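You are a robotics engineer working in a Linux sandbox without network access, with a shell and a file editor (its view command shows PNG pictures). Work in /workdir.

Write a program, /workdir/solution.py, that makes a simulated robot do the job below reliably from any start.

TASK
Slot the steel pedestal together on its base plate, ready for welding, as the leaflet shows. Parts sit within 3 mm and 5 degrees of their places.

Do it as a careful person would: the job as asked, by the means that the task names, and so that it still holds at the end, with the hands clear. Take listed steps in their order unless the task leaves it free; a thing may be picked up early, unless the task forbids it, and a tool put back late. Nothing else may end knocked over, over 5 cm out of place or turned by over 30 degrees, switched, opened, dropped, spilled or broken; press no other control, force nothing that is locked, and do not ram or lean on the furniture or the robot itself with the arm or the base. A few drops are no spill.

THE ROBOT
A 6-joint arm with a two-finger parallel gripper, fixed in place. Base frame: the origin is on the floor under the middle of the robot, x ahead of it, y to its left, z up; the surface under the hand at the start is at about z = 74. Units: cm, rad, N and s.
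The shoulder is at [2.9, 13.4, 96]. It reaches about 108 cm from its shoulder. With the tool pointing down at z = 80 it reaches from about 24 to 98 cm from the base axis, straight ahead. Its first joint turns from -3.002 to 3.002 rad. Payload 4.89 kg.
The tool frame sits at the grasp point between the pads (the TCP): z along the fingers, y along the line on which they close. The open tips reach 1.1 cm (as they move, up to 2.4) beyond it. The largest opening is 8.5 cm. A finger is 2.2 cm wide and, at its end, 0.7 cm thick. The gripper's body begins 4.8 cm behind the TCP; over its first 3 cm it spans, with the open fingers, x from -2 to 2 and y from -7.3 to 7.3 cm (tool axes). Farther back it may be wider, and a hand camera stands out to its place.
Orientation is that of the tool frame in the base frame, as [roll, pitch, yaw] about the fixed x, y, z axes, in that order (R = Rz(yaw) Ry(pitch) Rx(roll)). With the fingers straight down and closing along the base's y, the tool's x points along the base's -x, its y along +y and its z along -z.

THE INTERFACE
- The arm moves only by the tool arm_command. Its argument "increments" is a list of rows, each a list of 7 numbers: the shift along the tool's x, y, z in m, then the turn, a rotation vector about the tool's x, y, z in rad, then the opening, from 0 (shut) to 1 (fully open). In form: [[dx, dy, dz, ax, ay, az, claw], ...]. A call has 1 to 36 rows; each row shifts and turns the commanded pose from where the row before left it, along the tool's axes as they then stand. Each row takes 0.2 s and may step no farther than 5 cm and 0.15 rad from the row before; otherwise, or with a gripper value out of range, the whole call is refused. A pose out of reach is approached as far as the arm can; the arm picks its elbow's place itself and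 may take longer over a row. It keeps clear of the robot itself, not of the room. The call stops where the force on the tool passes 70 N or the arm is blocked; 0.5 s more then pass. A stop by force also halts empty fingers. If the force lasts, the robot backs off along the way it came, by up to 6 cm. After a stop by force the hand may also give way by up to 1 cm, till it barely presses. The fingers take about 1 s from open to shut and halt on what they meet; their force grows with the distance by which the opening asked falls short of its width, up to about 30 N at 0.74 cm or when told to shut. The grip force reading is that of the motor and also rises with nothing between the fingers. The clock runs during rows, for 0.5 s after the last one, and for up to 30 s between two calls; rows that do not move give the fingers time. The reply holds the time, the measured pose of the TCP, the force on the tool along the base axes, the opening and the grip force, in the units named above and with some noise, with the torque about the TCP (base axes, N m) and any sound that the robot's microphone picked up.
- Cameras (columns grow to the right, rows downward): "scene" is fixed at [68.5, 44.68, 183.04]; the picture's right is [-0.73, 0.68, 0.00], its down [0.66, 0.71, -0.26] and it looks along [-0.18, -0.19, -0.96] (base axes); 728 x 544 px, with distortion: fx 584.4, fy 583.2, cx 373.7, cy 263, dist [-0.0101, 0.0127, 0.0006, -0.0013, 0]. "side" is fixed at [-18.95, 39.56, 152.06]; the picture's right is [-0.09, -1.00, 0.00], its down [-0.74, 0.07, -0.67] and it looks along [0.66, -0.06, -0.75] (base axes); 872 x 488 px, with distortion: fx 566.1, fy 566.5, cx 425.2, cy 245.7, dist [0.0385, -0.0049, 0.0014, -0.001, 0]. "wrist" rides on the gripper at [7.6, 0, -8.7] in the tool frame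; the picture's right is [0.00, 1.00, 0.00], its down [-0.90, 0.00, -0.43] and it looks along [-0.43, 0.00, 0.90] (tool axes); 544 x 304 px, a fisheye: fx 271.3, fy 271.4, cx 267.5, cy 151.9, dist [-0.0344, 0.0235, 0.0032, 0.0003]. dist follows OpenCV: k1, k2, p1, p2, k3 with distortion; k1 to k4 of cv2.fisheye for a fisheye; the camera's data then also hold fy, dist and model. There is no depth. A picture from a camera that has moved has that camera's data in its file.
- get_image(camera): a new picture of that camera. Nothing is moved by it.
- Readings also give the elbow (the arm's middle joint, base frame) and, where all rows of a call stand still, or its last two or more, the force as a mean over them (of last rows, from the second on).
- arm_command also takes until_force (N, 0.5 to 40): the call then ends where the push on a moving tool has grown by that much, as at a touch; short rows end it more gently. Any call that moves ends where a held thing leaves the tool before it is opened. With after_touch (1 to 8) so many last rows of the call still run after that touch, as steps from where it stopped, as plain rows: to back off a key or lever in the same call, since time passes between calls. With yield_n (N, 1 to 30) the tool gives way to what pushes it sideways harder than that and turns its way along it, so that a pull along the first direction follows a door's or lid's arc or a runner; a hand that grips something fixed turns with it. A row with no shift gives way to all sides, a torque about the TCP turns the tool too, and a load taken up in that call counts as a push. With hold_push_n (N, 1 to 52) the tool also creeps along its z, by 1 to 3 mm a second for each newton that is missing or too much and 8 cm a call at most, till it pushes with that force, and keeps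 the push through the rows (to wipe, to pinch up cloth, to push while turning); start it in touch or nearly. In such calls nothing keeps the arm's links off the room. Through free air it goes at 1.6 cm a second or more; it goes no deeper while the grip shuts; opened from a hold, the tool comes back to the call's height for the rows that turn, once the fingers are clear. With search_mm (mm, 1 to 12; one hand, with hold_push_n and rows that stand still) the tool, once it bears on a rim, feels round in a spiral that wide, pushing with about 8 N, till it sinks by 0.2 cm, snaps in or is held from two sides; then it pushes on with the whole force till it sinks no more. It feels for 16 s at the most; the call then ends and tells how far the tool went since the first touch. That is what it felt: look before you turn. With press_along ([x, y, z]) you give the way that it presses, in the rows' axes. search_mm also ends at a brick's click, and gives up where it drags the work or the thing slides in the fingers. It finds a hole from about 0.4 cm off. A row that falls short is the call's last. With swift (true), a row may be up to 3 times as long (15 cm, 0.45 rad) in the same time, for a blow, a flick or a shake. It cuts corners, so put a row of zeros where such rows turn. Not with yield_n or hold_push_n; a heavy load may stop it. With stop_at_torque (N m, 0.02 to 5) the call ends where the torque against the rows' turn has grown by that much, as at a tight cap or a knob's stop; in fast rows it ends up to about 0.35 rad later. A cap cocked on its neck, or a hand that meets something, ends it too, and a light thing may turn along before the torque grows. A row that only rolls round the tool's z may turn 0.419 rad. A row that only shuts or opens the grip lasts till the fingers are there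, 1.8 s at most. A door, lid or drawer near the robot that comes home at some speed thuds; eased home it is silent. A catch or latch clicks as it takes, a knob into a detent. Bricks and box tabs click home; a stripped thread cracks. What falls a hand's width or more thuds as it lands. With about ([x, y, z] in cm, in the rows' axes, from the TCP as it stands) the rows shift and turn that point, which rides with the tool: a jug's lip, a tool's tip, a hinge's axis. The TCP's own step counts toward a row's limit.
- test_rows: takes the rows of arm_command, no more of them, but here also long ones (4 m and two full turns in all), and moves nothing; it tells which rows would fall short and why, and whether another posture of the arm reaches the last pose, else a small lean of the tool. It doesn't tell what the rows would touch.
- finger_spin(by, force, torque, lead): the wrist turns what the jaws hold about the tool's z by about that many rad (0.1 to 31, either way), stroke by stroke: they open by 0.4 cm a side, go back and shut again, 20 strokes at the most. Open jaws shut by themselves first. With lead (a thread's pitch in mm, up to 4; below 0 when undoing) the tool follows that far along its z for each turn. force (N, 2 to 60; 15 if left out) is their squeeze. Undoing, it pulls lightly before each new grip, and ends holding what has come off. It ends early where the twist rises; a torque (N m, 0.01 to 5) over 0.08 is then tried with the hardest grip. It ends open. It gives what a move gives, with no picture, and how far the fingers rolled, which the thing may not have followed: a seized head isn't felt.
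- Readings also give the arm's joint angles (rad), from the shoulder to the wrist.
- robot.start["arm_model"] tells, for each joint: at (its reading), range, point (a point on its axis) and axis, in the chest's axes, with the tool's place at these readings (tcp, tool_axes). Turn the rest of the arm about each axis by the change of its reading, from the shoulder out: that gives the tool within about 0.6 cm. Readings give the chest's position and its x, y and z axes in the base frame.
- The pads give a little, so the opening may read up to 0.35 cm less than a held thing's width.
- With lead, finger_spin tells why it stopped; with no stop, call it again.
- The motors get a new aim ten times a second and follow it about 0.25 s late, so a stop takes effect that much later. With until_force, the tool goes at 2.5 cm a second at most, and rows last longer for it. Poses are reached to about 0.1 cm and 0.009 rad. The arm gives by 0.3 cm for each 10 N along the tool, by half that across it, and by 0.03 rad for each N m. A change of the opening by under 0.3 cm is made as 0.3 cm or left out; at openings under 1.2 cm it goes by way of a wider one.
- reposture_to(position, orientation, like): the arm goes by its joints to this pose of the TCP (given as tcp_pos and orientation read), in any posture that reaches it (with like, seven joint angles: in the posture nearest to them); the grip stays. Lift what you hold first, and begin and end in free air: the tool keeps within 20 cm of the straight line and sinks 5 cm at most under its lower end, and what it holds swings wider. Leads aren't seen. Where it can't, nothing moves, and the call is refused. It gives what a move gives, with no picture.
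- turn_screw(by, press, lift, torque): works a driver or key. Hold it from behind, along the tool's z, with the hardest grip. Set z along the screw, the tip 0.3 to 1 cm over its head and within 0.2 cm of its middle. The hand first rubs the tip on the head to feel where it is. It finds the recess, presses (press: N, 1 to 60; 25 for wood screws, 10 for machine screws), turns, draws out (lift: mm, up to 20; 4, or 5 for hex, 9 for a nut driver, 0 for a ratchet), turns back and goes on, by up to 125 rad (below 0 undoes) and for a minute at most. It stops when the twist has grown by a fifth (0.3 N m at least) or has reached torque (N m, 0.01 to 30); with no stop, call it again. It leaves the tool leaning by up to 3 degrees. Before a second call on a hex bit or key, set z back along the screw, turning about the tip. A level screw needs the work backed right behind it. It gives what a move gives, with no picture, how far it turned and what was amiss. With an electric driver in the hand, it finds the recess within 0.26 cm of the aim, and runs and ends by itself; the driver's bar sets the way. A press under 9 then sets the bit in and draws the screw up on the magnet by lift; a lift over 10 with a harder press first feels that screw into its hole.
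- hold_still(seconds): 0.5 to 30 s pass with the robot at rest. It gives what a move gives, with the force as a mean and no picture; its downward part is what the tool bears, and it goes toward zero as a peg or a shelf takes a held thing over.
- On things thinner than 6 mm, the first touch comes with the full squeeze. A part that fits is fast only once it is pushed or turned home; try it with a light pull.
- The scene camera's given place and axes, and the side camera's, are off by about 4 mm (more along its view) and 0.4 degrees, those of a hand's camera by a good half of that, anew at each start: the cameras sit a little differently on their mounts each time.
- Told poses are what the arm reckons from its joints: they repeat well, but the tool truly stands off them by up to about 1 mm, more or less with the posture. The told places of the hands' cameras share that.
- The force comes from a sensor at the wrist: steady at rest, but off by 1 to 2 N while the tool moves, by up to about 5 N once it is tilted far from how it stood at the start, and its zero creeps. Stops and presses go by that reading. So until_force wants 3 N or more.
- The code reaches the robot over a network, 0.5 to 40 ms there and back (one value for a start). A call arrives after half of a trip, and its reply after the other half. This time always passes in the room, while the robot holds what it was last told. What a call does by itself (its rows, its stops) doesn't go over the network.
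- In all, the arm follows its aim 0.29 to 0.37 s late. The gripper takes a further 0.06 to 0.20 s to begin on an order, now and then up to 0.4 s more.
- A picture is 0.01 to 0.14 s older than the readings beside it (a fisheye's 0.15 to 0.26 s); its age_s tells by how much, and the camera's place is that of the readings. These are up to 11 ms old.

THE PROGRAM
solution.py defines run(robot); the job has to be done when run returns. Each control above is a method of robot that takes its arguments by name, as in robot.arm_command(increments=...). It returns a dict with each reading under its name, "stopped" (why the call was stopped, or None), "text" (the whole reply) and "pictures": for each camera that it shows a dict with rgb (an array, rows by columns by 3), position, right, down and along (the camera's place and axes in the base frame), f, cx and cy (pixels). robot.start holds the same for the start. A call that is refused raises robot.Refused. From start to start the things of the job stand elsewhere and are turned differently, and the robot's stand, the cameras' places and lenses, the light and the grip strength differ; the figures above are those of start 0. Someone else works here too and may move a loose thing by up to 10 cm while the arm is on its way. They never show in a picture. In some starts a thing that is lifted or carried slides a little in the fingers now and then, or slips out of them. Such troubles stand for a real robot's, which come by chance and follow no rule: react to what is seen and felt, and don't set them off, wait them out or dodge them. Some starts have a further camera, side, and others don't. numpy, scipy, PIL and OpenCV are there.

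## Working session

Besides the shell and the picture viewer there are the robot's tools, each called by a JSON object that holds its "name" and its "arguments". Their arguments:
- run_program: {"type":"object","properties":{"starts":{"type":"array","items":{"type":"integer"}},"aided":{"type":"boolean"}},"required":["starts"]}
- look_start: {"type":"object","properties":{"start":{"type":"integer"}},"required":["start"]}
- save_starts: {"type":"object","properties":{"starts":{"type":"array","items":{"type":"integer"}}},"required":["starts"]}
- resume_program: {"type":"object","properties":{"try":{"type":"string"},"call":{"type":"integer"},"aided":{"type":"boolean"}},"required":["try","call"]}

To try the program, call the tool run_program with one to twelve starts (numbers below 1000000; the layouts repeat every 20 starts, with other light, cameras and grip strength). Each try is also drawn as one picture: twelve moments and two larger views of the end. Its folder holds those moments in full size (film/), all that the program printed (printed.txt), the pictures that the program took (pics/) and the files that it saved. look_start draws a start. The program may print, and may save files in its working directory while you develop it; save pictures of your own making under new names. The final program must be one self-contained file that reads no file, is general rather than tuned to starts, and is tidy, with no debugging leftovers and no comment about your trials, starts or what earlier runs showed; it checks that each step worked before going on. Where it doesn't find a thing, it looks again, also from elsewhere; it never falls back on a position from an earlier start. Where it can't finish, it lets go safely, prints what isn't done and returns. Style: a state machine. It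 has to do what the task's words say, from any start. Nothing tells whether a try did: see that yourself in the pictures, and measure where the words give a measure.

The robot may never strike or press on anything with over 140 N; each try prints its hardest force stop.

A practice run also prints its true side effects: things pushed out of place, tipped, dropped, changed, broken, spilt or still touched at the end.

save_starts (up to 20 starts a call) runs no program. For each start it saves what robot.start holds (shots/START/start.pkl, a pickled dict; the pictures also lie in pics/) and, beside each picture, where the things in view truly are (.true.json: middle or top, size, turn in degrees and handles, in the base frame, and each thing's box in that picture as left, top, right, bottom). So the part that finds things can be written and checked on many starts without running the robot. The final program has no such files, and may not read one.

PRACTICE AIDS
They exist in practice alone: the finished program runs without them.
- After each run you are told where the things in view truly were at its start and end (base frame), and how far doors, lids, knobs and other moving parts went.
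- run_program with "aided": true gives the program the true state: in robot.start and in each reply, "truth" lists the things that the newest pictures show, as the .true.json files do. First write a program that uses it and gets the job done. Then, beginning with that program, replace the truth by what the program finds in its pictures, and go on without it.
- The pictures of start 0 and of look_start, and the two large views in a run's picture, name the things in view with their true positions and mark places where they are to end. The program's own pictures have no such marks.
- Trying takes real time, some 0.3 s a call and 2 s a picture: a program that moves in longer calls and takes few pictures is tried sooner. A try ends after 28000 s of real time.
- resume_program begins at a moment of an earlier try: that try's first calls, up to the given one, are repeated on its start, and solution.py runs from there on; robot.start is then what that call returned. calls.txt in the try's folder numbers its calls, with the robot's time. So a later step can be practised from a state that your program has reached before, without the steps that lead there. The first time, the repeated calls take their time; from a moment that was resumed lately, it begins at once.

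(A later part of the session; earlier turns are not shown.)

```bash
cd /workdir && cat src/p1_base.py src/p2_find.py
```

```text
"""Slots the steel pedestal together on its base plate, in the leaflet's order.

Lengths are in cm. Poses are 4 x 4 matrices in the work frame: its origin lies on the bench under
the middle of the base plate, x runs along the plate, y away from the robot and z up. A part's own
frame sits in the middle of its top face, with x along its length.
"""
import copy
from collections import Counter
from dataclasses import dataclass, replace
from itertools import product

import cv2
import numpy as np
from numpy.linalg import inv, norm
from scipy.ndimage import map_coordinates, maximum_filter
from scipy.spatial.transform import Rotation

QUARTER = np.pi / 2


# ---------------------------------------------------------------- poses

def pose_of(x=0.0, y=0.0, z=0.0, yaw=0.0, pitch=0.0, roll=0.0):
    pose = np.eye(4)
    pose[:3, :3] = Rotation.from_euler("xyz", [roll, pitch, yaw]).as_matrix()
    pose[:3, 3] = x, y, z
    return pose


def hand_at(x, y, z, heading, lean=0.0):
    """Fingers down, the camera's side toward heading, the tips leaning that way by lean."""
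    return pose_of(x, y, z, heading, np.pi - lean)


def shifted(pose, x=0.0, y=0.0, z=0.0):
    moved = np.array(pose)
    moved[..., :3, 3] += x, y, z
    return moved


def at_height(pose, z):
    return shifted(pose, z=z - pose[2, 3])


def carried(pose, points):
    return np.asarray(points, float) @ pose[:3, :3].T + pose[:3, 3]


def turn_between(a, b):
    return Rotation.from_matrix(a[:3, :3].T @ b[:3, :3]).as_rotvec()


def poses_between(a, b, step, turn=0.14):
    """Evenly spaced poses from just after a up to b."""
    shift, spin = b[:3, 3] - a[:3, 3], turn_between(a, b)
    count = int(np.ceil(max(1, norm(shift) / step, norm(spin) / turn)))
    poses = []
    for share in np.arange(1, count + 1) / count:
        pose = shifted(a, *shift * share)
        pose[:3, :3] = a[:3, :3] @ Rotation.from_rotvec(spin * share).as_matrix()
        poses.append(pose)
    return poses


def grid(xs, ys, z):
    x, y = np.meshgrid(xs, ys)
    return np.stack([x, y, np.full(x.shape, z)], -1)


# ---------------------------------------------------------------- pictures

def bright_metal(rgb):
    """High on the steel and brass parts, low on the bench and the racks."""
    return np.maximum(1.25 * rgb[..., 0] - 0.25 * rgb[..., 2], 0)


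def dull_steel(rgb):
    """High on the base plate, low on the green bench and in dark openings."""
    return rgb[..., 0] - 0.4 * rgb[..., 1]


def bench(rgb):
    """1 on the green bench, 0 on anything else."""
    excess = (rgb[..., 1] - np.maximum(rgb[..., 0], rgb[..., 2])) / (rgb[..., 1] + 20)
    return np.clip((excess - 0.04) / 0.08, 0, 1)


def not_bench(rgb):
    return 100 * (1 - bench(rgb))


def paper(rgb):
    """1 on what is light and has little colour, 0 on anything else."""
    level = rgb.min(-1) / np.percentile(rgb.mean(-1), 90)
    return np.clip((level - 0.4) / 0.2, 0, 1) * (1 - bench(rgb))


class Picture:
    """A picture with its camera's lens and pose."""

    def __init__(self, data):
        self.rgb = np.asarray(data["rgb"], np.float32)
        self.focal = np.array([data["f"], data.get("fy", data["f"])])
        self.centre = np.array([data["cx"], data["cy"]])
        self.lens = np.array(data.get("dist", np.zeros(5)), float)
        self.fisheye = data.get("model") == "fisheye"
        self.pose = pose_of(*data["position"])
        axes = np.array([data["right"], data["down"], data["along"]]).T
        self.pose[:3, :3] = Rotation.from_matrix(axes).as_matrix()

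    @property
    def eye(self):
        return self.pose[:3, 3]

    def posed(self, pose):
        other = copy.copy(self)
        other.pose = pose
        return other

    def project(self, points):
        q = (np.asarray(points, float) - self.eye) @ self.pose[:3, :3]
        k = self.lens
        if self.fisheye:
            side = norm(q[..., :2], axis=-1) + 1e-9
            angle = np.minimum(np.arctan2(side, q[..., 2]), 1.5)
            bent = angle * np.polyval([*k[::-1], 1], angle ** 2)
            flat = q[..., :2] * (bent / side)[..., None]
        else:
            x, y = (np.clip(q[..., i] / np.maximum(q[..., 2], 1e-3), -1.3, 1.3) for i in (0, 1))
            r = x * x + y * y
            gain = 1 + r * (k[0] + r * (k[1] + r * k[4]))
            flat = np.stack([x * gain + 2 * k[2] * x * y + k[3] * (r + 2 * x * x),
                             y * gain + 2 * k[3] * x * y + k[2] * (r + 2 * y * y)], -1)
        return flat * self.focal + self.centre

    def sample(self, image, points, outside=np.nan):
        """The image's values at a two-dimensional array of points."""
        pixels = self.project(points).astype(np.float32)
        return cv2.remap(image.astype(np.float32), pixels, None, cv2.INTER_LINEAR, borderValue=outside)

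    def covered(self, boxes):
        """An image that is 1 where these boxes (pose, half sizes) show."""
        image = np.zeros(self.rgb.shape[:2], np.uint8)
        lattice = np.array(list(product(np.linspace(-1, 1, 5), repeat=3)))
        for pose, half in boxes:
            pixels = self.project(carried(pose, lattice * (half + 0.1)))
            cv2.fillConvexPoly(image, cv2.convexHull(np.rint(pixels).astype(np.int32)), 1)
        return image


# ---------------------------------------------------------------- outlines
# An outline is an array of rows: a point on an edge, the normal of the face that ends there and
# the normal of the face beyond.

def side_normals(corners):
    sides = np.roll(corners, -1, 0) - corners
    return sides[:, ::-1] * [1, -1] / norm(sides, axis=1, keepdims=True)


def polygon(corners, spacing=0.45):
    """A level face whose corners run anticlockwise, or a hole in one if they run clockwise."""
    corners, rows = np.array(corners, float), []
    for a, b, normal in zip(corners, np.roll(corners, -1, 0), side_normals(corners)):
        count = int(np.ceil(norm(b - a) / spacing))
        rows += [(*(a + (b - a) * (i + 0.5) / count), 0, 0, 0, 1, *normal, 0) for i in range(count)]
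    return np.array(rows)


def rectangle(x, y, length, width):
    return [(x + a * length / 2, y + b * width / 2) for a, b in ((-1, -1), (1, -1), (1, 1), (-1, 1))]


def slot(x, y, length, width):
    return polygon(rectangle(x, y, length, width)[::-1], 0.35)


def circle(x, y, radius, hole=False):
    angles = np.linspace(0, 2 * np.pi, 4 * int(2 + 4 * radius), endpoint=False)
    c, s, o, side = np.cos(angles), np.sin(angles), 0 * angles, -1 if hole else 1
    return np.c_[x + radius * c, y + radius * s, o, o, o, o + 1, side * c, side * s, o]


def placed(pose, outline):
    turn = pose[:3, :3].T
    return np.c_[carried(pose, outline[:, :3]), outline[:, 3:6] @ turn, outline[:, 6:] @ turn]


def underside(outline, depth):
    return outline * [1, 1, 1, 1, 1, -1, 1, 1, 1] - np.eye(9)[2] * depth


def both_ways(*outlines):
    edges = np.vstack(outlines)
    return np.vstack([edges, edges[:, [0, 1, 2, 6, 7, 8, 3, 4, 5]]])


def slab(corners, thickness, holes=()):
    """All the edges of a level plate."""
    face, normals = np.vstack([polygon(corners), *holes]), side_normals(np.array(corners, float))
    uprights = [(*corner, -thickness / 2, *before, 0, *after, 0)
                for corner, before, after in zip(corners, np.roll(normals, 1, 0), normals)]
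    return both_ways(face, underside(face, thickness), uprights)


def edge_frames(picture, outline):
    """Where the outline's points fall in the picture, and the unit normals off the face there."""
    points = outline[:, :3]
    pixels = picture.project(points)
    along = picture.project(points + 0.01 * np.cross(outline[:, 3:6], outline[:, 6:])) - pixels
    outward = picture.project(points + 0.01 * outline[:, 6:]) - pixels
    normals = along[:, ::-1] * [-1, 1] / (norm(along, axis=1, keepdims=True) + 1e-12)
    return pixels, normals * np.sign((normals * outward).sum(1, keepdims=True))


def find_edges(picture, outline, image, reach):
    """Looks up to reach pixels across each point of the outline for a step down off the face."""
    pixels, normals = edge_frames(picture, outline)
    offsets = np.arange(-reach - 1, reach + 1.01, 0.25)
    spots = pixels[:, None] + normals[:, None] * offsets[None, :, None]
    smooth = cv2.GaussianBlur(image, (0, 0), max(0.5, reach / 5))
    profile = map_coordinates(smooth, [spots[..., 1], spots[..., 0]], order=3, mode="nearest")
    steps, offsets = profile[:, :-4] - profile[:, 4:], offsets[2:-2]
    peaks = steps * (steps == maximum_filter(steps, (1, 3))) * np.exp(-0.5 * (offsets / reach) ** 2)
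    rows, best = np.arange(len(steps)), peaks[:, 1:-1].argmax(1) + 1
    before, peak, after = (steps[rows, best + i] for i in (-1, 0, 1))
    offset = offsets[best] + 0.125 * np.clip((before - after) / (before - 2 * peak + after - 1e-9), -2, 2)
    inside = ((pixels > 3) & (pixels < np.array(image.shape[::-1]) - 4)).all(1)
    found = inside & (peaks[rows, best] > 0) & (peak > 4 / max(1, reach / 4))
    return pixels + normals * offset[:, None], normals, found, inside


def fit_edges(views, guess, spread, channel, reaches):
    """Fits numbers to pictures: views(numbers) pairs each picture with the outline it should show.

    Gives the numbers and the share of the outline's points in view that lie on an edge.
    """
    guess, spread = np.array(guess, float), np.maximum(spread, 1e-5)
    numbers, images = guess.copy(), [channel(picture.rgb) for picture, _ in views(guess)]

    def misses(trial):
        return np.concatenate([((picture.project(outline[:, :3]) - spots) * normals).sum(1)[found]
                               for (picture, outline), (spots, normals, found, _) in zip(views(trial), edges)])

    for reach in reaches:
        edges = [find_edges(*view, image, reach) for view, image in zip(views(numbers), images)]
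        for _ in range(4):
            miss = misses(numbers)
            slopes = np.stack([(misses(numbers + step) - miss) / 1e-5 for step in np.eye(len(guess)) * 1e-5], 1)
            weighted = slopes.T / (1 + (miss / max(0.3, reach / 4)) ** 2)
            numbers -= np.linalg.solve(weighted @ slopes + np.diag(spread ** -2),
                                       weighted @ miss + (numbers - guess) / spread ** 2)
    return numbers, (abs(misses(numbers)) < 1).sum() / max(1, sum(inside.sum() for *_, inside in edges))


def match_outline(picture, channel, outline, place, radius, turn, boxes=()):
    """Slides and turns an outline over what a picture shows round a place, leaving out the boxes.

    Gives the best fits as pairs of a score (1 at most) and the pose that takes the outline there.
    """
    cell, height = 0.15, outline[:, 2].mean()
    sight = np.array([*place[:2], height]) - picture.eye
    shear = np.outer(height - outline[:, 2], sight[:2] / sight[2])
    extent = norm(outline[:, :2], axis=1).max()
    half = int((extent + abs(shear).max()) / cell) + 2
    span = np.arange(-int(radius / cell) - half, int(radius / cell) + half + 1) * cell
    ground = grid(place[0] + span, place[1] + span, height)
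    flat = cv2.GaussianBlur(picture.sample(np.log(channel(picture.rgb) + 30), ground), (0, 0), 0.9)
    slopes = np.nan_to_num(np.gradient(flat)[::-1]) * (1 - picture.sample(picture.covered(boxes), ground, 1))
    slopes /= norm(slopes, axis=0) + 0.04
    yaws = np.linspace(0, turn, int(turn * extent / 0.3) + 1, endpoint=False)
    scores = []
    for yaw in yaws:
        turned = placed(pose_of(yaw=yaw), outline)
        columns, rows = np.rint((turned[:, :2] + shear) / cell).astype(int).T + half
        kernels = np.zeros((2 * half + 1, 2 * half + 1, 2), np.float32)
        np.add.at(kernels, (rows, columns), -turned[:, 6:8] / norm(turned[:, 6:8], axis=1).sum())
        scores.append(sum(cv2.matchTemplate(slopes[i], kernels[..., i], cv2.TM_CCORR) for i in (0, 1)))
    best, which = np.max(scores, 0), np.argmax(scores, 0)
    peaks = np.argwhere((best > 0.15) & (best == maximum_filter(best, 9)))
    fits = [(best[i, j], pose_of(*ground[i + half, j + half, :2], yaw=yaws[which[i, j]])) for i, j in peaks]
    return sorted(fits, key=lambda fit: -fit[0])[:8]


# ---------------------------------------------------------------- the bench

BENCH_HEIGHT = 74.0
BASE_TOP, RACK_TOP = 1.0, 1.4
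BASE = (0.0, 0.0, 24.0, 14.0)
RACKS = ((-28.0, -3.0, 21.0, 25.0), (29.5, -3.0, 24.0, 25.0))
CORNERS = ((-10.3, 5.2), (10.3, 5.2), (-10.3, -5.2), (10.3, -5.2))
BASE_RIM = polygon(rectangle(*BASE), 1.0)
BASE_BORDER = np.vstack([BASE_RIM] + [circle(x, y, 0.72, hole=True) for x, y in CORNERS])
BASE_OUTLINE = np.vstack([BASE_BORDER] + [slot(x, y, 2.03, 0.44) for x in (-3, 3) for y in (-2, 2)]
                         + [slot(x, 0, 0.44, 2.03) for x in (-7.77, 7.77)])
LEAFLET_WIDTH, LEAFLET_HEIGHT, LEAFLET_LEAN, LEAFLET_FOOT = 42.0, 30.5, np.radians(30), 17.0


def block(x, y, length, width, top):
    """A box (pose, half sizes) that reaches from under the bench's top up to that height."""
    return pose_of(x, y, top - 5), np.array([length / 2, width / 2, 5])


BENCH_BOX, BASE_BOX = block(0, 0, 400, 400, 0), block(*BASE, BASE_TOP)
RACK_BOXES = ([block(*rack, RACK_TOP) for rack in RACKS] + [block(x, -11, 1.2, 5.0, 2.4) for x in (24, 35)]
              + [block(x, -14, 1.2, 1.2, 1.9) for x in (-37, -19, 19, 40)])


def leaflet_boxes(leaflet):
    sheet = leaflet @ pose_of(roll=-LEAFLET_LEAN) @ pose_of(z=LEAFLET_HEIGHT / 2)
    return [(sheet, np.array([LEAFLET_WIDTH, 0.6, LEAFLET_HEIGHT]) / 2),
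            (leaflet @ pose_of(0, LEAFLET_FOOT / 2), np.array([LEAFLET_WIDTH, LEAFLET_FOOT, 1.0]) / 2),
            (leaflet @ pose_of(0, 12.5, 7), np.array([LEAFLET_WIDTH, 9, 14]) / 2)]


def find_fixture(pictures):
    """The pose of the base plate and its two racks as gaps in the bench's green, and a score."""
    cell = 0.5
    xs, ys = np.arange(-70, 160, cell), np.arange(-140, 140, cell)
    ground = grid(xs, ys, BASE_TOP)
    green = np.max([picture.sample(bench(picture.rgb), ground, 0) for picture in pictures], 0)
    span = np.arange(-48, 48.1, cell)
    points = grid(span, span, 0)
    best = (-1, None)
    for yaw in np.radians(np.arange(0, 360, 1.5)):
        local = carried(pose_of(yaw=-yaw), points)
        outside = np.min([np.maximum(abs(local[..., 0] - x) - length / 2, abs(local[..., 1] - y) - width / 2)
                          for x, y, length, width in (BASE, *RACKS)], 0)
        margin, face = (outside > 0) & (outside < 2.5), (outside < 0) & (outside > -4)
        scores = cv2.filter2D(green, -1, margin / margin.sum() - face / face.sum(), borderType=cv2.BORDER_CONSTANT)
        row, column = np.unravel_index(scores.argmax(), scores.shape)
        if scores[row, column] > best[0]:
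            best = (scores[row, column], pose_of(xs[column], ys[row], 0, yaw))
    return best[1], best[0]


def leaflet_border(inset):
    """Points round the leaflet's sheet, that far inside its edge, from the middle of its foot."""
    half = LEAFLET_WIDTH / 2 - inset
    flat = ([(x, y) for x in np.linspace(-19, 19, 12) for y in (inset, LEAFLET_HEIGHT - inset)]
            + [(x, y) for x in (-half, half) for y in np.linspace(2, LEAFLET_HEIGHT - 2, 10)])
    return np.array([(x, y * np.sin(LEAFLET_LEAN), y * np.cos(LEAFLET_LEAN)) for x, y in flat])


def find_leaflet(pictures):
    """The pose of the standing leaflet, from its light outline in the pictures, and a score."""
    images = [cv2.GaussianBlur(paper(picture.rgb) - 0.5 * bench(picture.rgb), (0, 0), 1.5) for picture in pictures]

    def search(xs, ys, yaws, inset):
        feet = grid(xs, ys, 0).reshape(-1, 1, 3)
        best = (-np.inf,)
        for yaw in yaws:
            inner, outer = (feet + carried(pose_of(yaw=yaw), leaflet_border(s * inset)) for s in (1, -1))
            scores = sum(np.nan_to_num(picture.sample(image, inner) - picture.sample(image, outer)).mean(1)
                         for picture, image in zip(pictures, images))
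            best = max(best, (scores.max() / len(pictures), *feet[scores.argmax(), 0, :2], yaw))
        return best

    score, x, y, yaw = search(np.arange(-50, 51, 2.0), np.arange(0, 41, 2.0), np.radians(np.arange(-60, 61, 4)), 2.0)
    near = np.arange(-3, 3.1, 0.4)
    score, x, y, yaw = search(x + near, y + near, yaw + np.radians(np.arange(-5, 5.1, 1)), 0.8)
    return pose_of(x, y, 0, yaw), score
```

```bash
cd /workdir && cat src/p3_parts.py src/p4_arm.py
```

```text
# ---------------------------------------------------------------- the parts

UPRIGHT, LYING, UPSIDE_DOWN = 0.0, QUARTER, np.pi    # the ways to rest, as tilts about a part's x
FULL_OPENING = 8.5


def finger_reach(opening):
    """How far the fingertips stand beyond the TCP: they swing forward as they close."""
    return 2.4 - 5.715 + np.sqrt(5.715 ** 2 - (opening / 2 - 0.6) ** 2)


@dataclass(eq=False)
class Grip:
    tips: np.ndarray         # where the fingertips end up, with the tool's axes, in the part's frame
    width: float
    cost: float = 0.0
    shallow: bool = False    # it holds only if the tips go right down to what the part lies on

    @property
    def hand(self):
        return self.tips @ pose_of(z=-finger_reach(self.width))

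    @property
    def opening(self):
        return self.width + (1.0 if self.shallow else 1.5)


@dataclass(eq=False)
class Kind:
    name: str
    edges: np.ndarray
    rests: tuple
    grips: list
    seats: list
    stores: list
    depth: float             # how far it sinks into its opening
    spins: int = 2           # in how many positions round its z it looks the same

    def __post_init__(self):
        self.low, self.high = self.edges[:, :3].min(0), self.edges[:, :3].max(0)
        self.centre = (self.low + self.high) / 2
        self.turns = np.array([pose_of(yaw=2 * np.pi * i / self.spins) for i in range(self.spins)])

    def resting(self, rest):
        """Its pose when it rests that way on the bench, over the origin."""
        pose = pose_of(roll=rest) @ pose_of(*-self.centre)
        return shifted(pose, z=-carried(pose, self.edges[:, :3])[:, 2].min())

    def outline(self, pose):
        """The edges of the faces that look upward in that pose, and so are lighter than the rest."""
        face, beyond = self.edges[:, 3:6] @ pose[2, :3], self.edges[:, 6:] @ pose[2, :3]
        return self.edges[(face > 0.45) & (face - beyond > 0.35)]


def plate(name, right_half, spans, seats, stores, depth, holes=()):
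    """An upright plate, from the corners of its right half going up.

    It is pinched from above. Lying flat, it is taken by its edges at one of the spans (x, height).
    """
    corners = right_half + [(-x, z) for x, z in right_half[::-1]]
    edges = placed(pose_of(y=-0.2, roll=QUARTER), slab(corners, 0.4, holes))
    length, height = np.ptp(corners, axis=0)
    pinch = min(3.2, height - 0.8)
    grips = [Grip(hand_at(x, 0, -reach, 0), 0.4, abs(x) / 3 + (pinch - reach) / 2)
             for x in (0, -length / 5, length / 5) for reach in (pinch, 1.6)]
    across = [(x, -span / 2, 0, span) for x, span in spans] + [(0, -2.2, QUARTER, length)] * bool(length < 7)
    grips += [Grip(pose_of(x, 0, z, roll=-QUARTER) @ hand_at(0, 0, -0.18, heading + flip), span, abs(x) / 5 + heading / 4, True)
              for x, z, heading, span in across for flip in (0, np.pi)]
    return Kind(name, edges, (UPRIGHT, LYING), grips, seats, stores, depth)


def ring(name, radius, spigot, bore, seats):
    """A bored head on a spigot. Lying on its side, it is posed with its y upward."""
    flanks = [(side * (radius if z > -1.6 else spigot), 0, z, 0, 1, 0, side, 0, 0)
              for side in (-1, 1) for z in np.arange(-0.1, -2.5, -0.2)]
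    top, end, hole = circle(0, 0, radius - 0.03), circle(0, 0, spigot), circle(0, 0, bore, hole=True)
    edges = np.vstack([both_ways(top, underside(top, 1.6), underside(end, 2.5)), hole, underside(hole, 2.5), flanks])
    width = 2 * radius
    from_above = [Grip(hand_at(0, 0, -reach, 0), width, 2.4 * (1.35 - reach)) for reach in (1.35, 1.05, 0.8)]
    from_below = [Grip(hand_at(0, 0, -0.3, 0, np.pi), width)]
    from_the_side = [Grip(hand_at(0.55, 0, -0.8, 0, QUARTER), width),
                     Grip(hand_at(0.55, 0, -1.25, 0, QUARTER) @ pose_of(yaw=QUARTER), 2.5, 0.5)]
    grips = [replace(grip, tips=grip.tips @ pose_of(yaw=flip) @ pose_of(x), cost=grip.cost + abs(x))
             for grip in from_above + from_below + from_the_side for flip in (0, np.pi) for x in (0, -0.5, 0.5)]
    grips += [Grip(hand_at(0, 0, 0, 0, lean) @ pose_of(z=1.35 - abs(lean)), width, abs(lean)) for lean in (-0.3, 0.2, 0.4)]
    grips += [Grip(hand_at(radius - 0.92, 0, z, 0, lean) @ pose_of(yaw=flip), width)
              for z, lean in ((-1.4, QUARTER / 2), (-0.88, 3 * QUARTER / 2)) for flip in (0, np.pi)]
    return Kind(name, edges, (UPRIGHT, LYING, UPSIDE_DOWN), grips, seats, [], 0.9, spins=36)


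WEB = plate("long web",
            [(2, -5), (2, -5.9), (4, -5.9), (4, -5), (7.5, -5), (7.5, 0), (5.72, 0), (5.72, -2.5), (5.28, -2.5),
             (5.28, 0), (3.55, 0), (3.55, 0.5), (1.95, 0.5), (1.95, 0), (0.22, 0), (0.22, -2.5)],
            [(0, 5), (-5.6, 5), (5.6, 5)],
            [pose_of(0, y, 6.0) for y in (2, -2)], [pose_of(-28, y, 6.4) for y in (2, 7)], 0.9)
RIB = plate("cross rib", [(1.78, -5), (1.78, -2.5), (2.22, -2.5), (2.22, -5), (5.5, -5), (5.5, -3.75), (2.9, 0)],
            [(0, 5), (-2, 5), (2, 5)],
            [pose_of(x, 0, 6.0, QUARTER) for x in (0, -5.5, 5.5)], [pose_of(24.5, y, 5.4) for y in (-3, 2, 7)], 5.0)
END_PLATE = plate("end plate", [(1, -5.9), (1, -5), (2.9, -5), (2.9, 0)], [(0, 5.9), (-2.3, 5), (2.3, 5)],
                  [pose_of(x, 0, 6.0, QUARTER) for x in (7.77, -7.77)], [pose_of(x, -5, 6.4) for x in (-23, -33)], 0.9)
TOP_PLATE = Kind("top plate",
                 slab(rectangle(0, 0, 17, 5.6), 0.5,
                      [slot(x, y, 1.63, 0.43) for x in (-2.75, 2.75) for y in (-2, 2)]
                      + [slot(x, 0, 0.43, 1.64) for x in (-7, 7)] + [circle(x, 0, 0.87, hole=True) for x in (-2.75, 2.75)]),
                 (UPRIGHT,),
                 [Grip(hand_at(x, 0, -reach, 0), 5.6, abs(x) / 2 - reach, reach < 0.5)
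                  for x in (1.7, -1.7, 3.8, -3.8, 7, -7) for reach in (1.05, 0.48)],
                 [pose_of(0, 0, 6.5)], [pose_of(29.5, -11, 2.9)], 0.5)
BUSH = ring("wide bush", 1.25, 0.83, 0.5, [pose_of(x, 0, 8.1) for x in (-2.75, 2.75)])
LUG = plate("lifting lug",
            [(0.8, -3.8), (0.8, -3.3), (1.5, -3.3)]
            + [(1.5 * np.cos(a), 1.5 * np.sin(a) - 1.5) for a in np.radians(np.arange(0, 90, 12))], [(0, 3.8)],
            [pose_of(x, 0, 9.8, QUARTER) for x in (7, -7)], [pose_of(x, -11.5, 4.7) for x in (-24, -32)], 0.5,
            [circle(0, -1.5, 0.62, hole=True)])
BOSS = ring("corner boss", 1.0, 0.66, 0.4, [pose_of(x, y, 2.6) for x, y in CORNERS])
ORDER, RINGS = (WEB, RIB, END_PLATE, TOP_PLATE, BUSH, LUG, BOSS), (BUSH, BOSS)


@dataclass(eq=False)
class Part:
    kind: Kind
    pose: np.ndarray

    @property
    def middle(self):
        return carried(self.pose, self.kind.centre)

    @property
    def bottom(self):
        return carried(self.pose, self.kind.edges[:, :3])[:, 2].min()

    @property
    def box(self):
        return self.pose @ pose_of(*self.kind.centre), (self.kind.high - self.kind.low) / 2

    @property
    def rest(self):
        tilt = np.arccos(np.clip(self.pose[2, 2], -1, 1))
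        return min(self.kind.rests, key=lambda rest: abs(rest - tilt))

    def moved(self, x=0.0, y=0.0, z=0.0, yaw=0.0, pitch=0.0, roll=0.0):
        """The part shifted, and turned about its middle."""
        middle = self.middle
        return Part(self.kind, pose_of(*middle + (x, y, z), yaw, pitch, roll) @ shifted(self.pose, *-middle))

    def levelled(self):
        """The part resting squarely, if that is within what a measurement may be off."""
        yaw = np.arctan2(self.pose[1, 0], self.pose[0, 0])
        level = Part(self.kind, pose_of(yaw=yaw) @ self.kind.resting(self.rest))
        level = level.moved(*self.middle - level.middle)
        gaps = carried(level.pose, self.kind.edges[:, :3]) - carried(self.pose, self.kind.edges[:, :3])
        return level if norm(gaps, axis=1).max() < 0.3 else self

    def sits_at(self, pose):
        turn = min(norm(turn_between(self.pose @ turn, pose)) for turn in self.kind.turns)
        return norm(self.middle - Part(self.kind, pose).middle) < 0.45 and turn < 0.15


# ---------------------------------------------------------------- finding parts

ANY_WAY, ON_THE_LEVEL = (1, 1, 1, 0.2, 0.1, 0.1), (0.5, 0.5, 0, 0.05, 0, 0)


def measure(pictures, part, spread):
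    """The part as fitted to the pictures from where it is expected, and the share of it that was seen."""
    outline = part.kind.outline(part.pose)

    def views(numbers):
        expected = placed(part.moved(*numbers).pose, outline)
        return [(picture, expected) for picture in pictures]

    numbers, share = fit_edges(views, np.zeros(6), spread, bright_metal, (5, 3, 2, 1.5))
    return part.moved(*numbers), share


def looks_yellow(picture, part):
    """Glare may whiten a boss's top, so its flank counts too."""
    inside = carried(part.pose, 0.2 * part.kind.centre + 0.8 * part.kind.edges[None, :, :3])
    red, blue = (picture.sample(picture.rgb[..., i], inside, 0) for i in (0, 2))
    return (red - blue > 0.25 * (red + 20)).mean() > 0.22


def sightings(picture, kind, place, radius, boxes):
    """What looks like such a part round a place, apart from the boxes: (score, part), best first."""
    found = []
    for rest in kind.rests:
        pose = shifted(kind.resting(rest), z=place[2])
        turn = 2 * np.pi if rest == LYING else 0 if kind in RINGS else np.pi
        fits = match_outline(picture, bright_metal, placed(pose, kind.outline(pose)), place, radius, turn, boxes)
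        found += [(score, Part(kind, shift @ pose)) for score, shift in fits]
    found = [(score, part) for score, part in found if looks_yellow(picture, part) == (kind is BOSS)]
    return sorted(found, key=lambda sighting: -sighting[0])


def identify(pictures, kind, place, boxes):
    """The part of that kind that the pictures agree on round a place, or None."""
    seen = sorted((sighting for picture in pictures for sighting in sightings(picture, kind, place, 4.5, boxes)),
                  key=lambda sighting: -sighting[0])
    fits = [measure(pictures, part, ANY_WAY) for rest in kind.rests
            for part in [part for _, part in seen if part.rest == rest][:4]]
    fits = [(part, share) for part, share in fits
            if part.bottom > -0.45 and share > (0.5 if kind in RINGS and part.rest == LYING else 0.65)]
    return max(fits, key=lambda fit: fit[1])[0] if fits else None


# ---------------------------------------------------------------- the arm

WRIST_CAMERA, WRIST_VIEW = np.array([7.6, 0, -8.7]), np.array([-0.43, 0, 0.9])
FIRST_AXIS, SHOULDER_OFFSET, WRIST_LINK, HAND_LENGTH = np.array([6.0, 0, 96]), 13.4, 10.0, 24.2


class Trouble(Exception):
    """A step did not go as planned."""


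def row_between(a, b):
    return [*(inv(a) @ b)[:3, 3] / 100, *turn_between(a, b)]


class Arm:
    """The robot's arm and cameras, spoken to in the work frame."""

    def __init__(self, robot):
        self.robot = robot
        self.reading = robot.start
        self.frame = pose_of(z=BENCH_HEIGHT)
        self.mount = np.eye(4)
        self.bias = np.zeros(3)
        self.eyes = []
        self.aim = self.pose
        self.opening = min(self.width, FULL_OPENING)
        self.fixed_cameras = [name for name in robot.start["pictures"] if name != "wrist"]

    @property
    def told(self):
        return pose_of(*self.reading["tcp_pos"], *self.reading["orientation"][::-1])

    @property
    def pose(self):
        return inv(self.frame) @ shifted(self.told, *self.bias)

    @property
    def width(self):
        return self.reading["width"]

    @property
    def force(self):
        return self.reading["contact_force"] @ self.frame[:3, :3]

    def rebase(self, change):
        self.frame = self.frame @ change
        self.aim = inv(change) @ self.aim

    # ---- what it can reach

    def posture(self, poses):
        """How far out from the shoulder and how far over it the forearm ends, and the last joint's angle."""
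        poses = self.frame @ poses
        x, y, z = (poses[..., :3, i] for i in range(3))
        wrist = poses[..., :3, 3] - HAND_LENGTH * z - FIRST_AXIS
        bearing = (np.arctan2(wrist[..., 1], wrist[..., 0])
                   - np.arcsin(np.minimum(1, SHOULDER_OFFSET / norm(wrist[..., :2], axis=-1))))
        outward = np.stack([np.cos(bearing), np.sin(bearing), 0 * bearing], -1)
        link = np.cross(np.cross([0, 0, 1], outward), z)
        end = wrist + WRIST_LINK * link / (norm(link, axis=-1, keepdims=True) + 1e-9)
        return (end * outward).sum(-1), end[..., 2], np.arctan2(-(link * y).sum(-1), (link * x).sum(-1))

    def twist(self, poses):
        return self.posture(poses)[2]

    def reaches(self, poses):
        out, up, twist = self.posture(poses)
        return (out > 10) & (np.hypot(out, up) < 78.5) & (abs(twist) < 2.85)

    def turning(self, start, goal, shares):
        """Poses that far from start to goal, turned the way round that the last joint allows."""
        roll = self.twist(goal) - self.twist(start)
        swing = turn_between(start, goal @ pose_of(yaw=-roll))
        poses = start + np.multiply.outer(shares, goal - start)
        turns = Rotation.from_rotvec(np.outer(shares, swing)) * Rotation.from_rotvec(np.outer(shares, [0, 0, roll]))
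        poses[:, :3, :3] = start[:3, :3] @ turns.as_matrix()
        return poses

    def can_visit(self, *goals):
        """Asks the robot whether it could go through these poses."""
        poses = [self.aim]
        for goal in goals:
            poses += list(self.turning(poses[-1], goal, np.arange(1, 6) / 5))
        rows = [[*map(float, row_between(a, b)), 0.0] for a, b in zip(poses, poses[1:])]
        try:
            return not self.robot.test_rows(increments=rows).get("would fall short")
        except self.robot.Refused:
            return False

    # ---- seeing

    def picture(self, data):
        picture = Picture(data)
        return picture.posed(inv(self.frame) @ picture.pose)

    def look(self, camera="wrist"):
        data = self.robot.get_image(camera=camera)["pictures"][camera]
        picture = self.picture(data)
        if camera != "wrist":
            return picture
        self.eyes.append((self.told, np.array(data["position"])))
        return picture.posed(picture.pose @ self.mount)

    def find_bias(self):
        """How far the TCP's readings lie, sideways, from where the wrist camera's places put it."""
        terms = np.vstack([np.c_[told[:2, :3], np.eye(2)] for told, _ in self.eyes] + [[0, 0, 1, 0, 0]])
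        gaps = np.concatenate([eye[:2] - told[:2, 3] for told, eye in self.eyes] + [WRIST_CAMERA[2:]])
        self.bias[:2] = np.linalg.lstsq(terms, gaps, rcond=None)[0][3:]

    # ---- moving

    def send(self, goals, step, still=0, **options):
        """Runs rows through these poses; gives why they were stopped, or None."""
        rows, claw = [], float(np.clip(self.opening / FULL_OPENING, 0, 1))
        for goal in goals:
            for pose in poses_between(self.aim, goal, step):
                rows.append([*map(float, row_between(self.aim, pose)), claw])
                self.aim = pose
        rows += [[0.0] * 6 + [claw]] * still
        for first in range(0, len(rows), 36):
            try:
                self.reading = self.robot.arm_command(increments=rows[first:first + 36], **options)
            except self.robot.Refused as refusal:
                self.aim = self.pose
                raise Trouble(refusal)
            if self.reading["stopped"]:
                self.aim = self.pose
                return self.reading["stopped"]
        return None

    def move(self, *goals, step=4.0, still=0):
        """Goes through free air by way of these poses."""
        stopped = self.send(goals, step, still)
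        pose = self.pose
        gap, turn = self.aim[:3, 3] - pose[:3, 3], turn_between(pose, self.aim)
        if stopped or norm(gap) > 2.0 or norm(turn) > 0.2:
            self.aim = pose
            raise Trouble(stopped or "the arm fell short of its aim")
        self.aim = shifted(pose, *np.clip(gap, -0.07, 0.07))
        self.aim[:3, :3] = pose[:3, :3] @ Rotation.from_rotvec(np.clip(turn, -0.005, 0.005)).as_matrix()

    def feel(self, goal, force, step=0.25):
        """Goes slowly toward a pose; tells whether a touch stopped it."""
        stopped = self.send([goal], step, until_force=force)
        if stopped and "left the tool" in stopped:
            raise Trouble(stopped)
        return bool(stopped)

    def settle(self, goal, height=0.15):
        """Corrects what the last move left between the hand and this pose."""
        for _ in range(3):
            turned = norm(turn_between(self.pose, goal)) > 0.006
            if not turned and (abs(self.pose - goal)[:3, 3] < (0.045, 0.045, height)).all():
                break
            self.aim = self.pose if turned else shifted(self.aim, *(self.pose - self.aim)[:3, 3])
            self.move(goal, still=1)

    def grip(self, opening):
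        self.opening = opening
        self.send([], 1.0, still=3)
```

```bash
cd /workdir && cat src/p5_plan.py
```

```text
# ---------------------------------------------------------------- room for the hand

LOAD_FLOOR, TRAVEL, HIGH = 3.2, 15.5, 36.0
ROOM, RELEASE_GAP, APPROACH = 1.0, 0.9, 4.5
SCOOP_SLOPE, SCOOP_OPENING, SCOOP_DEPTH = np.radians(40), 1.9, 1.1
SPOTS = [(-28, -1.5, RACK_TOP), (-28, 4.5, RACK_TOP), (24.5, -0.5, RACK_TOP), (24.5, 4.5, RACK_TOP),
         (0, -14, 0), (29.5, -11, 2.4)]


def hand_spheres(*openings):
    """Balls (x, y, z, radius) in the tool frame that cover the hand at these openings."""
    side = []
    for opening in openings:
        half, tip = opening / 2, finger_reach(opening)
        side += ([(x, half + 0.35, tip - z, 0.35) for x in (-0.75, 0, 0.75) for z in (0.35, 0.9)]
                 + [(x, half + 0.6, tip - z, 0.6) for x in (-0.5, 0.5) for z in (1.6, 2.4, 3.2)]
                 + [(x, half + 1.9, tip - 5.3, 1.3) for x in (-0.7, 0.7)]
                 + [(0, y, z, 2.0) for y in (1.5, 4.1 + 0.28 * half) for z in (-6.3, -8.5)])
    body = ([(0, 0, z, 4.5) for z in (-10, -14, -18)]
            + [(0, 0, -24, 7.0), (8.2, 0, -10, 2.3), (5, 0, -12, 2.2), (-4.8, 0, -11.5, 3.0)])
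    return np.array(side + [(x, -y, z, radius) for x, y, z, radius in side] + body)


def part_spheres(kind, pose=np.eye(4)):
    """Balls that cover a part in that pose."""
    axes = [np.linspace(low + 0.2, high - 0.2, int((high - low) / 1.2 + 1.5)) for low, high in zip(kind.low, kind.high)]
    points = carried(pose, list(product(*axes)))
    return np.c_[points, np.full(len(points), 0.2)]


def clearance(poses, spheres, boxes):
    """For each pose, the least gap between the balls that ride on it and the boxes (pose, half sizes)."""
    centres = spheres[:, :3] @ poses[:, :3, :3].transpose(0, 2, 1) + poses[:, None, :3, 3]
    least = np.full(len(poses), np.inf)
    for pose, half in boxes:
        beyond = abs((centres - pose[:3, 3]) @ pose[:3, :3]) - half
        gaps = norm(np.maximum(beyond, 0), axis=-1) + np.minimum(beyond.max(-1), 0) - spheres[:, 3]
        least = np.minimum(least, gaps.min(-1))
    return least


def looking_at(point, heading, distance, lean=0.0):
    """The hand's pose that has the point in the middle of the wrist picture."""
    return hand_at(*point, heading, lean) @ pose_of(*(-WRIST_VIEW * distance - WRIST_CAMERA))


def raised(part, angle):
    """The pose of a flat plate whose top edge has been raised by that angle, about its bottom edge."""
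    hinge = pose_of(0, part.kind.low[1], part.kind.low[2])
    return part.pose @ hinge @ pose_of(roll=-angle) @ inv(hinge)


def scoop_poses(part, grip):
    """The hand with its fingers round a flat plate's top edge, and where it has lifted that edge."""
    pinch = shifted(grip.hand, z=-SCOOP_DEPTH - grip.tips[2, 3])
    under = pose_of(y=-0.2, roll=-SCOOP_SLOPE) @ pose_of(y=SCOOP_OPENING / 2 - 0.12)
    return part.pose @ under @ pinch, raised(part, SCOOP_SLOPE) @ pinch


def ledges(kind):
    """Flat poses on the racks in which a plate's top edge sticks out over the bench."""
    flat = kind.resting(LYING)
    flat = shifted(flat, y=-flat[1, 3] - (1.3 if kind is LUG else 1.5), z=RACK_TOP)
    poses = []
    for (x, y, *sides), quarter in product(RACKS, range(4)):
        along, across = np.roll(sides, quarter)
        play = along / 2 - min(kind.high[0] + 0.5, 5.5)
        poses += [pose_of(x, y, 0, quarter * QUARTER) @ shifted(flat, offset, -across / 2)
                  for offset in np.linspace(-play, play, 7)]
    return poses


@dataclass
class Plan:
    grip: Grip
    goal: Part
    scoop: bool = False


class Planner:
    """Knows what stands where, and finds grips, places and ways that leave the hand room."""

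    def __init__(self, arm):
        self.arm = arm
        self.leaflet = None
        self.base = np.eye(4)
        self.loose = [Part(kind, pose) for kind in ORDER for pose in kind.stores]
        self.empty = [Part(kind, pose) for kind in ORDER for pose in kind.seats]
        self.seated = []

    def move_base(self, base):
        for seat in self.empty + self.seated:
            seat.pose = base @ inv(self.base) @ seat.pose
        self.base = base

    def fixtures(self):
        return [BENCH_BOX, (self.base @ BASE_BOX[0], BASE_BOX[1]), *RACK_BOXES]

    def obstacles(self, but=None):
        parts = [part.box for part in self.loose + self.seated if part is not but]
        return self.fixtures() + leaflet_boxes(self.leaflet) + parts

    def known_above(self, level, but=None):
        """The boxes of the known things that would hide or mimic a part resting at that level."""
        return leaflet_boxes(self.leaflet) + [part.box for part in self.loose + self.seated
                                              if part is not but and part.pose[2, 3] > level + 0.5]

    def support(self, x, y):
        """The height of the bench, base plate or rack at that place."""
        return max(pose[2, 3] + half[2] for pose, half in self.fixtures()
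                   if (abs(carried(inv(pose), (x, y, 0))[:2]) < half[:2]).all())

    def rate(self, hands, spheres, part=None):
        """How well these poses suit the hand; minus infinity for those that it can't take."""
        arm, merits = self.arm, np.full(len(hands), -np.inf)
        lean = np.arccos(np.clip(-hands[:, 2, 2], -1, 1))
        which = np.flatnonzero((lean < 1.0) & arm.reaches(hands) & arm.reaches(shifted(hands, z=8)))
        hands = shifted(hands[which], z=0.2)
        room = np.minimum(clearance(hands, spheres, self.obstacles(part)),
                          clearance(hands, spheres, leaflet_boxes(self.leaflet)) - 1.0)
        merits[which] = np.where(room > 0.12, np.minimum(room, 0.8) - lean[which] - 0.1 * abs(arm.twist(hands)), -np.inf)
        return merits

    # ---- grips and goals

    def plan(self, part):
        """A grip and a goal for the part: its seat if it can be, else a rest that is nearer to that."""
        kind, seats = part.kind, [seat for seat in self.empty if seat.kind is part.kind]
        flat = part.rest == LYING and kind not in RINGS
        grip = flat and self.scoop_grip(part)
        if grip:
            plan = self.pair(Part(kind, raised(part, QUARTER)), [(0, grip)], seats, part)
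            if plan:
                return Plan(plan.grip, plan.goal, scoop=True)
        picks = []
        for grip in kind.grips:
            merits = self.rate(part.pose @ kind.turns @ grip.hand, hand_spheres(grip.opening, grip.width), part)
            if merits.max() > -np.inf:
                picks.append((merits.max() - grip.cost, replace(grip, tips=kind.turns[merits.argmax()] @ grip.tips)))
        better = (self.free(part, ledges(kind)) if flat else
                  self.spots(part, part.rest - QUARTER) if part.rest != UPRIGHT else seats)
        return self.pair(part, picks, better, part, flat) or self.pair(part, picks, self.spots(part, part.rest), part)

    def free(self, part, poses, margin=0.1):
        """The part in those of the poses where it would touch nothing but what it rests on."""
        room = clearance(shifted(np.array(poses), z=0.2), part_spheres(part.kind), self.obstacles(part))
        others = [other.box for other in self.loose + self.seated if other is not part]
        apart = clearance(np.array(poses), part_spheres(part.kind), others)
        return [Part(part.kind, pose) for pose, *gaps in zip(poses, room, apart) if gaps[0] > 0.1 and gaps[1] > margin]

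    def spots(self, part, rest):
        """Places with room all round where the part could be put down that way."""
        poses = [pose_of(x, y, z, yaw) @ part.kind.resting(rest) for x, y, z in SPOTS
                 for yaw in np.radians((0, -45, 45, -90, 90) if rest == LYING else (0,))
                 if (z <= RACK_TOP or part.kind is TOP_PLATE) and np.hypot(*part.middle[:2] - (x, y)) > 2]
        return self.free(part, poses, margin=2.0)

    def pair(self, part, picks, goals, but, scoopable=False):
        """The best plan that takes the part with one of the picks (merit, grip) to one of the goals."""
        if not goals:
            return None
        turns, options = part.kind.turns, []
        poses = np.array([goal.pose @ turns for goal in goals]).reshape(-1, 4, 4)
        ways = norm(poses[:, :3, 3] - part.pose[:3, 3], axis=1)
        for merit, grip in picks:
            hands = poses @ grip.hand
            roll = abs(self.arm.twist(hands) - self.arm.twist(part.pose @ grip.hand))
            merits = self.rate(hands, hand_spheres(grip.width + RELEASE_GAP, grip.width), but)
            merits += merit - ways / 200 - 0.15 * roll
            for goal, row in zip(goals, merits.reshape(len(goals), -1)):
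                if row.max() > -np.inf:
                    options.append((row.max(), grip, goal, goal.pose @ turns[row.argmax()]))
        for _, grip, goal, pose in sorted(options, key=lambda option: -option[0]):
            if scoopable and not self.scoop_grip(goal, but):
                continue
            if self.arm.can_visit(part.pose @ grip.hand, pose @ grip.hand):
                goal.pose = pose
                return Plan(grip, goal)
        return None

    def scoop_grip(self, part, but=None):
        """The pinch with which a finger gets under the top edge of this flat plate, or None."""
        for turn in part.kind.turns:
            grip = replace(part.kind.grips[0], tips=turn @ part.kind.grips[0].tips)
            under, lifted = scoop_poses(part, grip)
            hands = np.array([under @ pose_of(z=-4), under, lifted, raised(part, QUARTER) @ grip.hand])
            if self.rate(hands, hand_spheres(SCOOP_OPENING), but or part).min() > -np.inf and self.arm.can_visit(*hands):
                return grip
        return None

    # ---- views and ways

    def viewpoint(self, point, heading, distance):
        """A free pose from which the wrist camera looks at the point, as nearly as wished."""
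        options = list(product((0, -0.3, 0.3, -0.7, 0.7), (0, 0.25, 0.5, 0.75), (0, 4, 9, 15)))
        hands = np.array([looking_at(point, heading + turn, distance + back, lean) for turn, lean, back in options])
        spheres = hand_spheres(FULL_OPENING)
        spheres[:, 3] += 1.5
        merits = self.rate(hands, spheres) - [abs(turn) + back / 12 for turn, _, back in options]
        return hands[merits.argmax()] if merits.max() > -np.inf else None

    def route(self, goal, least, part=None, held=None):
        """Poses that lead up, across and down to a goal. A load is kept low and is led round the pedestal."""
        arm, start = self.arm, self.arm.aim
        spheres, boxes = hand_spheres(arm.opening), self.obstacles(part if held is not None else None)
        if held is not None:
            spheres = np.vstack([spheres, part_spheres(part.kind, held)])
            boxes.append(block(0, 0, 400, 400, LOAD_FLOOR))
        samples = arm.turning(start, goal, np.linspace(0, 1, 9))
        angle = sum(norm(turn_between(a, b)) for a, b in zip(samples, samples[1:]))

        def lack(poses):
            return np.maximum(ROOM - clearance(poses, spheres, boxes), 0.6 * ROOM * ~arm.reaches(poses))

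        def over(pose):
            heights = pose[2, 3] + np.arange(0, 20, 0.5)
            costs = 50 * lack(np.array([at_height(pose, z) for z in heights])) + abs(heights - least)
            return heights[costs.argmin()]

        def along(corners, step):
            """Poses along a line of corners (x, y, z, share of the turn)."""
            points = []
            for a, b in zip(corners, corners[1:]):
                count = int(np.ceil(max(norm((b - a)[:3]) / step, (b - a)[3] * angle / 0.13)))
                points += list(np.linspace(a, b, count + 1)[1:])
            points = np.array(points or corners[-1:])
            poses = arm.turning(start, goal, points[:, 3])
            poses[:, :3, 3] = points[:, :3]
            return poses

        def length(corners):
            return norm(np.diff(corners[:, :3], axis=0), axis=1) @ (corners[1:, 2] + corners[:-1, 2]) ** 2

        (x0, y0, z0), (x1, y1, z1) = start[:3, 3], goal[:3, 3]
        near = max(0.0, 1 - 11 / (np.hypot(x1 - x0, y1 - y0) + 1e-6))
        ways = [[], [(x0 + near * (x1 - x0), y0 + near * (y1 - y0), near)]]
        for lane in (-12, 2, 12):
            ways += [[(x0, lane, 0)], [(x1, lane, 1)], [(x0, lane, 0), (x1, lane, 1)]]
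        first, last, routes = over(start), over(goal), []
        for level, way in product(min(first, last) + np.arange(0, 20, 2.0), ways):
            corners = [(x0, y0, z, 0) for z in (z0, first, max(first, level))] + [(x, y, level, s) for x, y, s in way]
            x, y, z, share = corners[-1]
            corners += [(x, y, max(last, z), share)] + [(x1, y1, z, 1) for z in (max(last, level), last, z1)]
            routes.append(np.array(corners))
        best = (ROOM, None)
        for route in sorted(routes, key=length):
            best = min(best, (lack(along(route[1:-1], 1.5)).max(), route), key=lambda option: option[0])
            if best[0] == 0:
                break
        if best[1] is None:
            raise Trouble("there is no free way")
        return along(best[1], 3.0)
```

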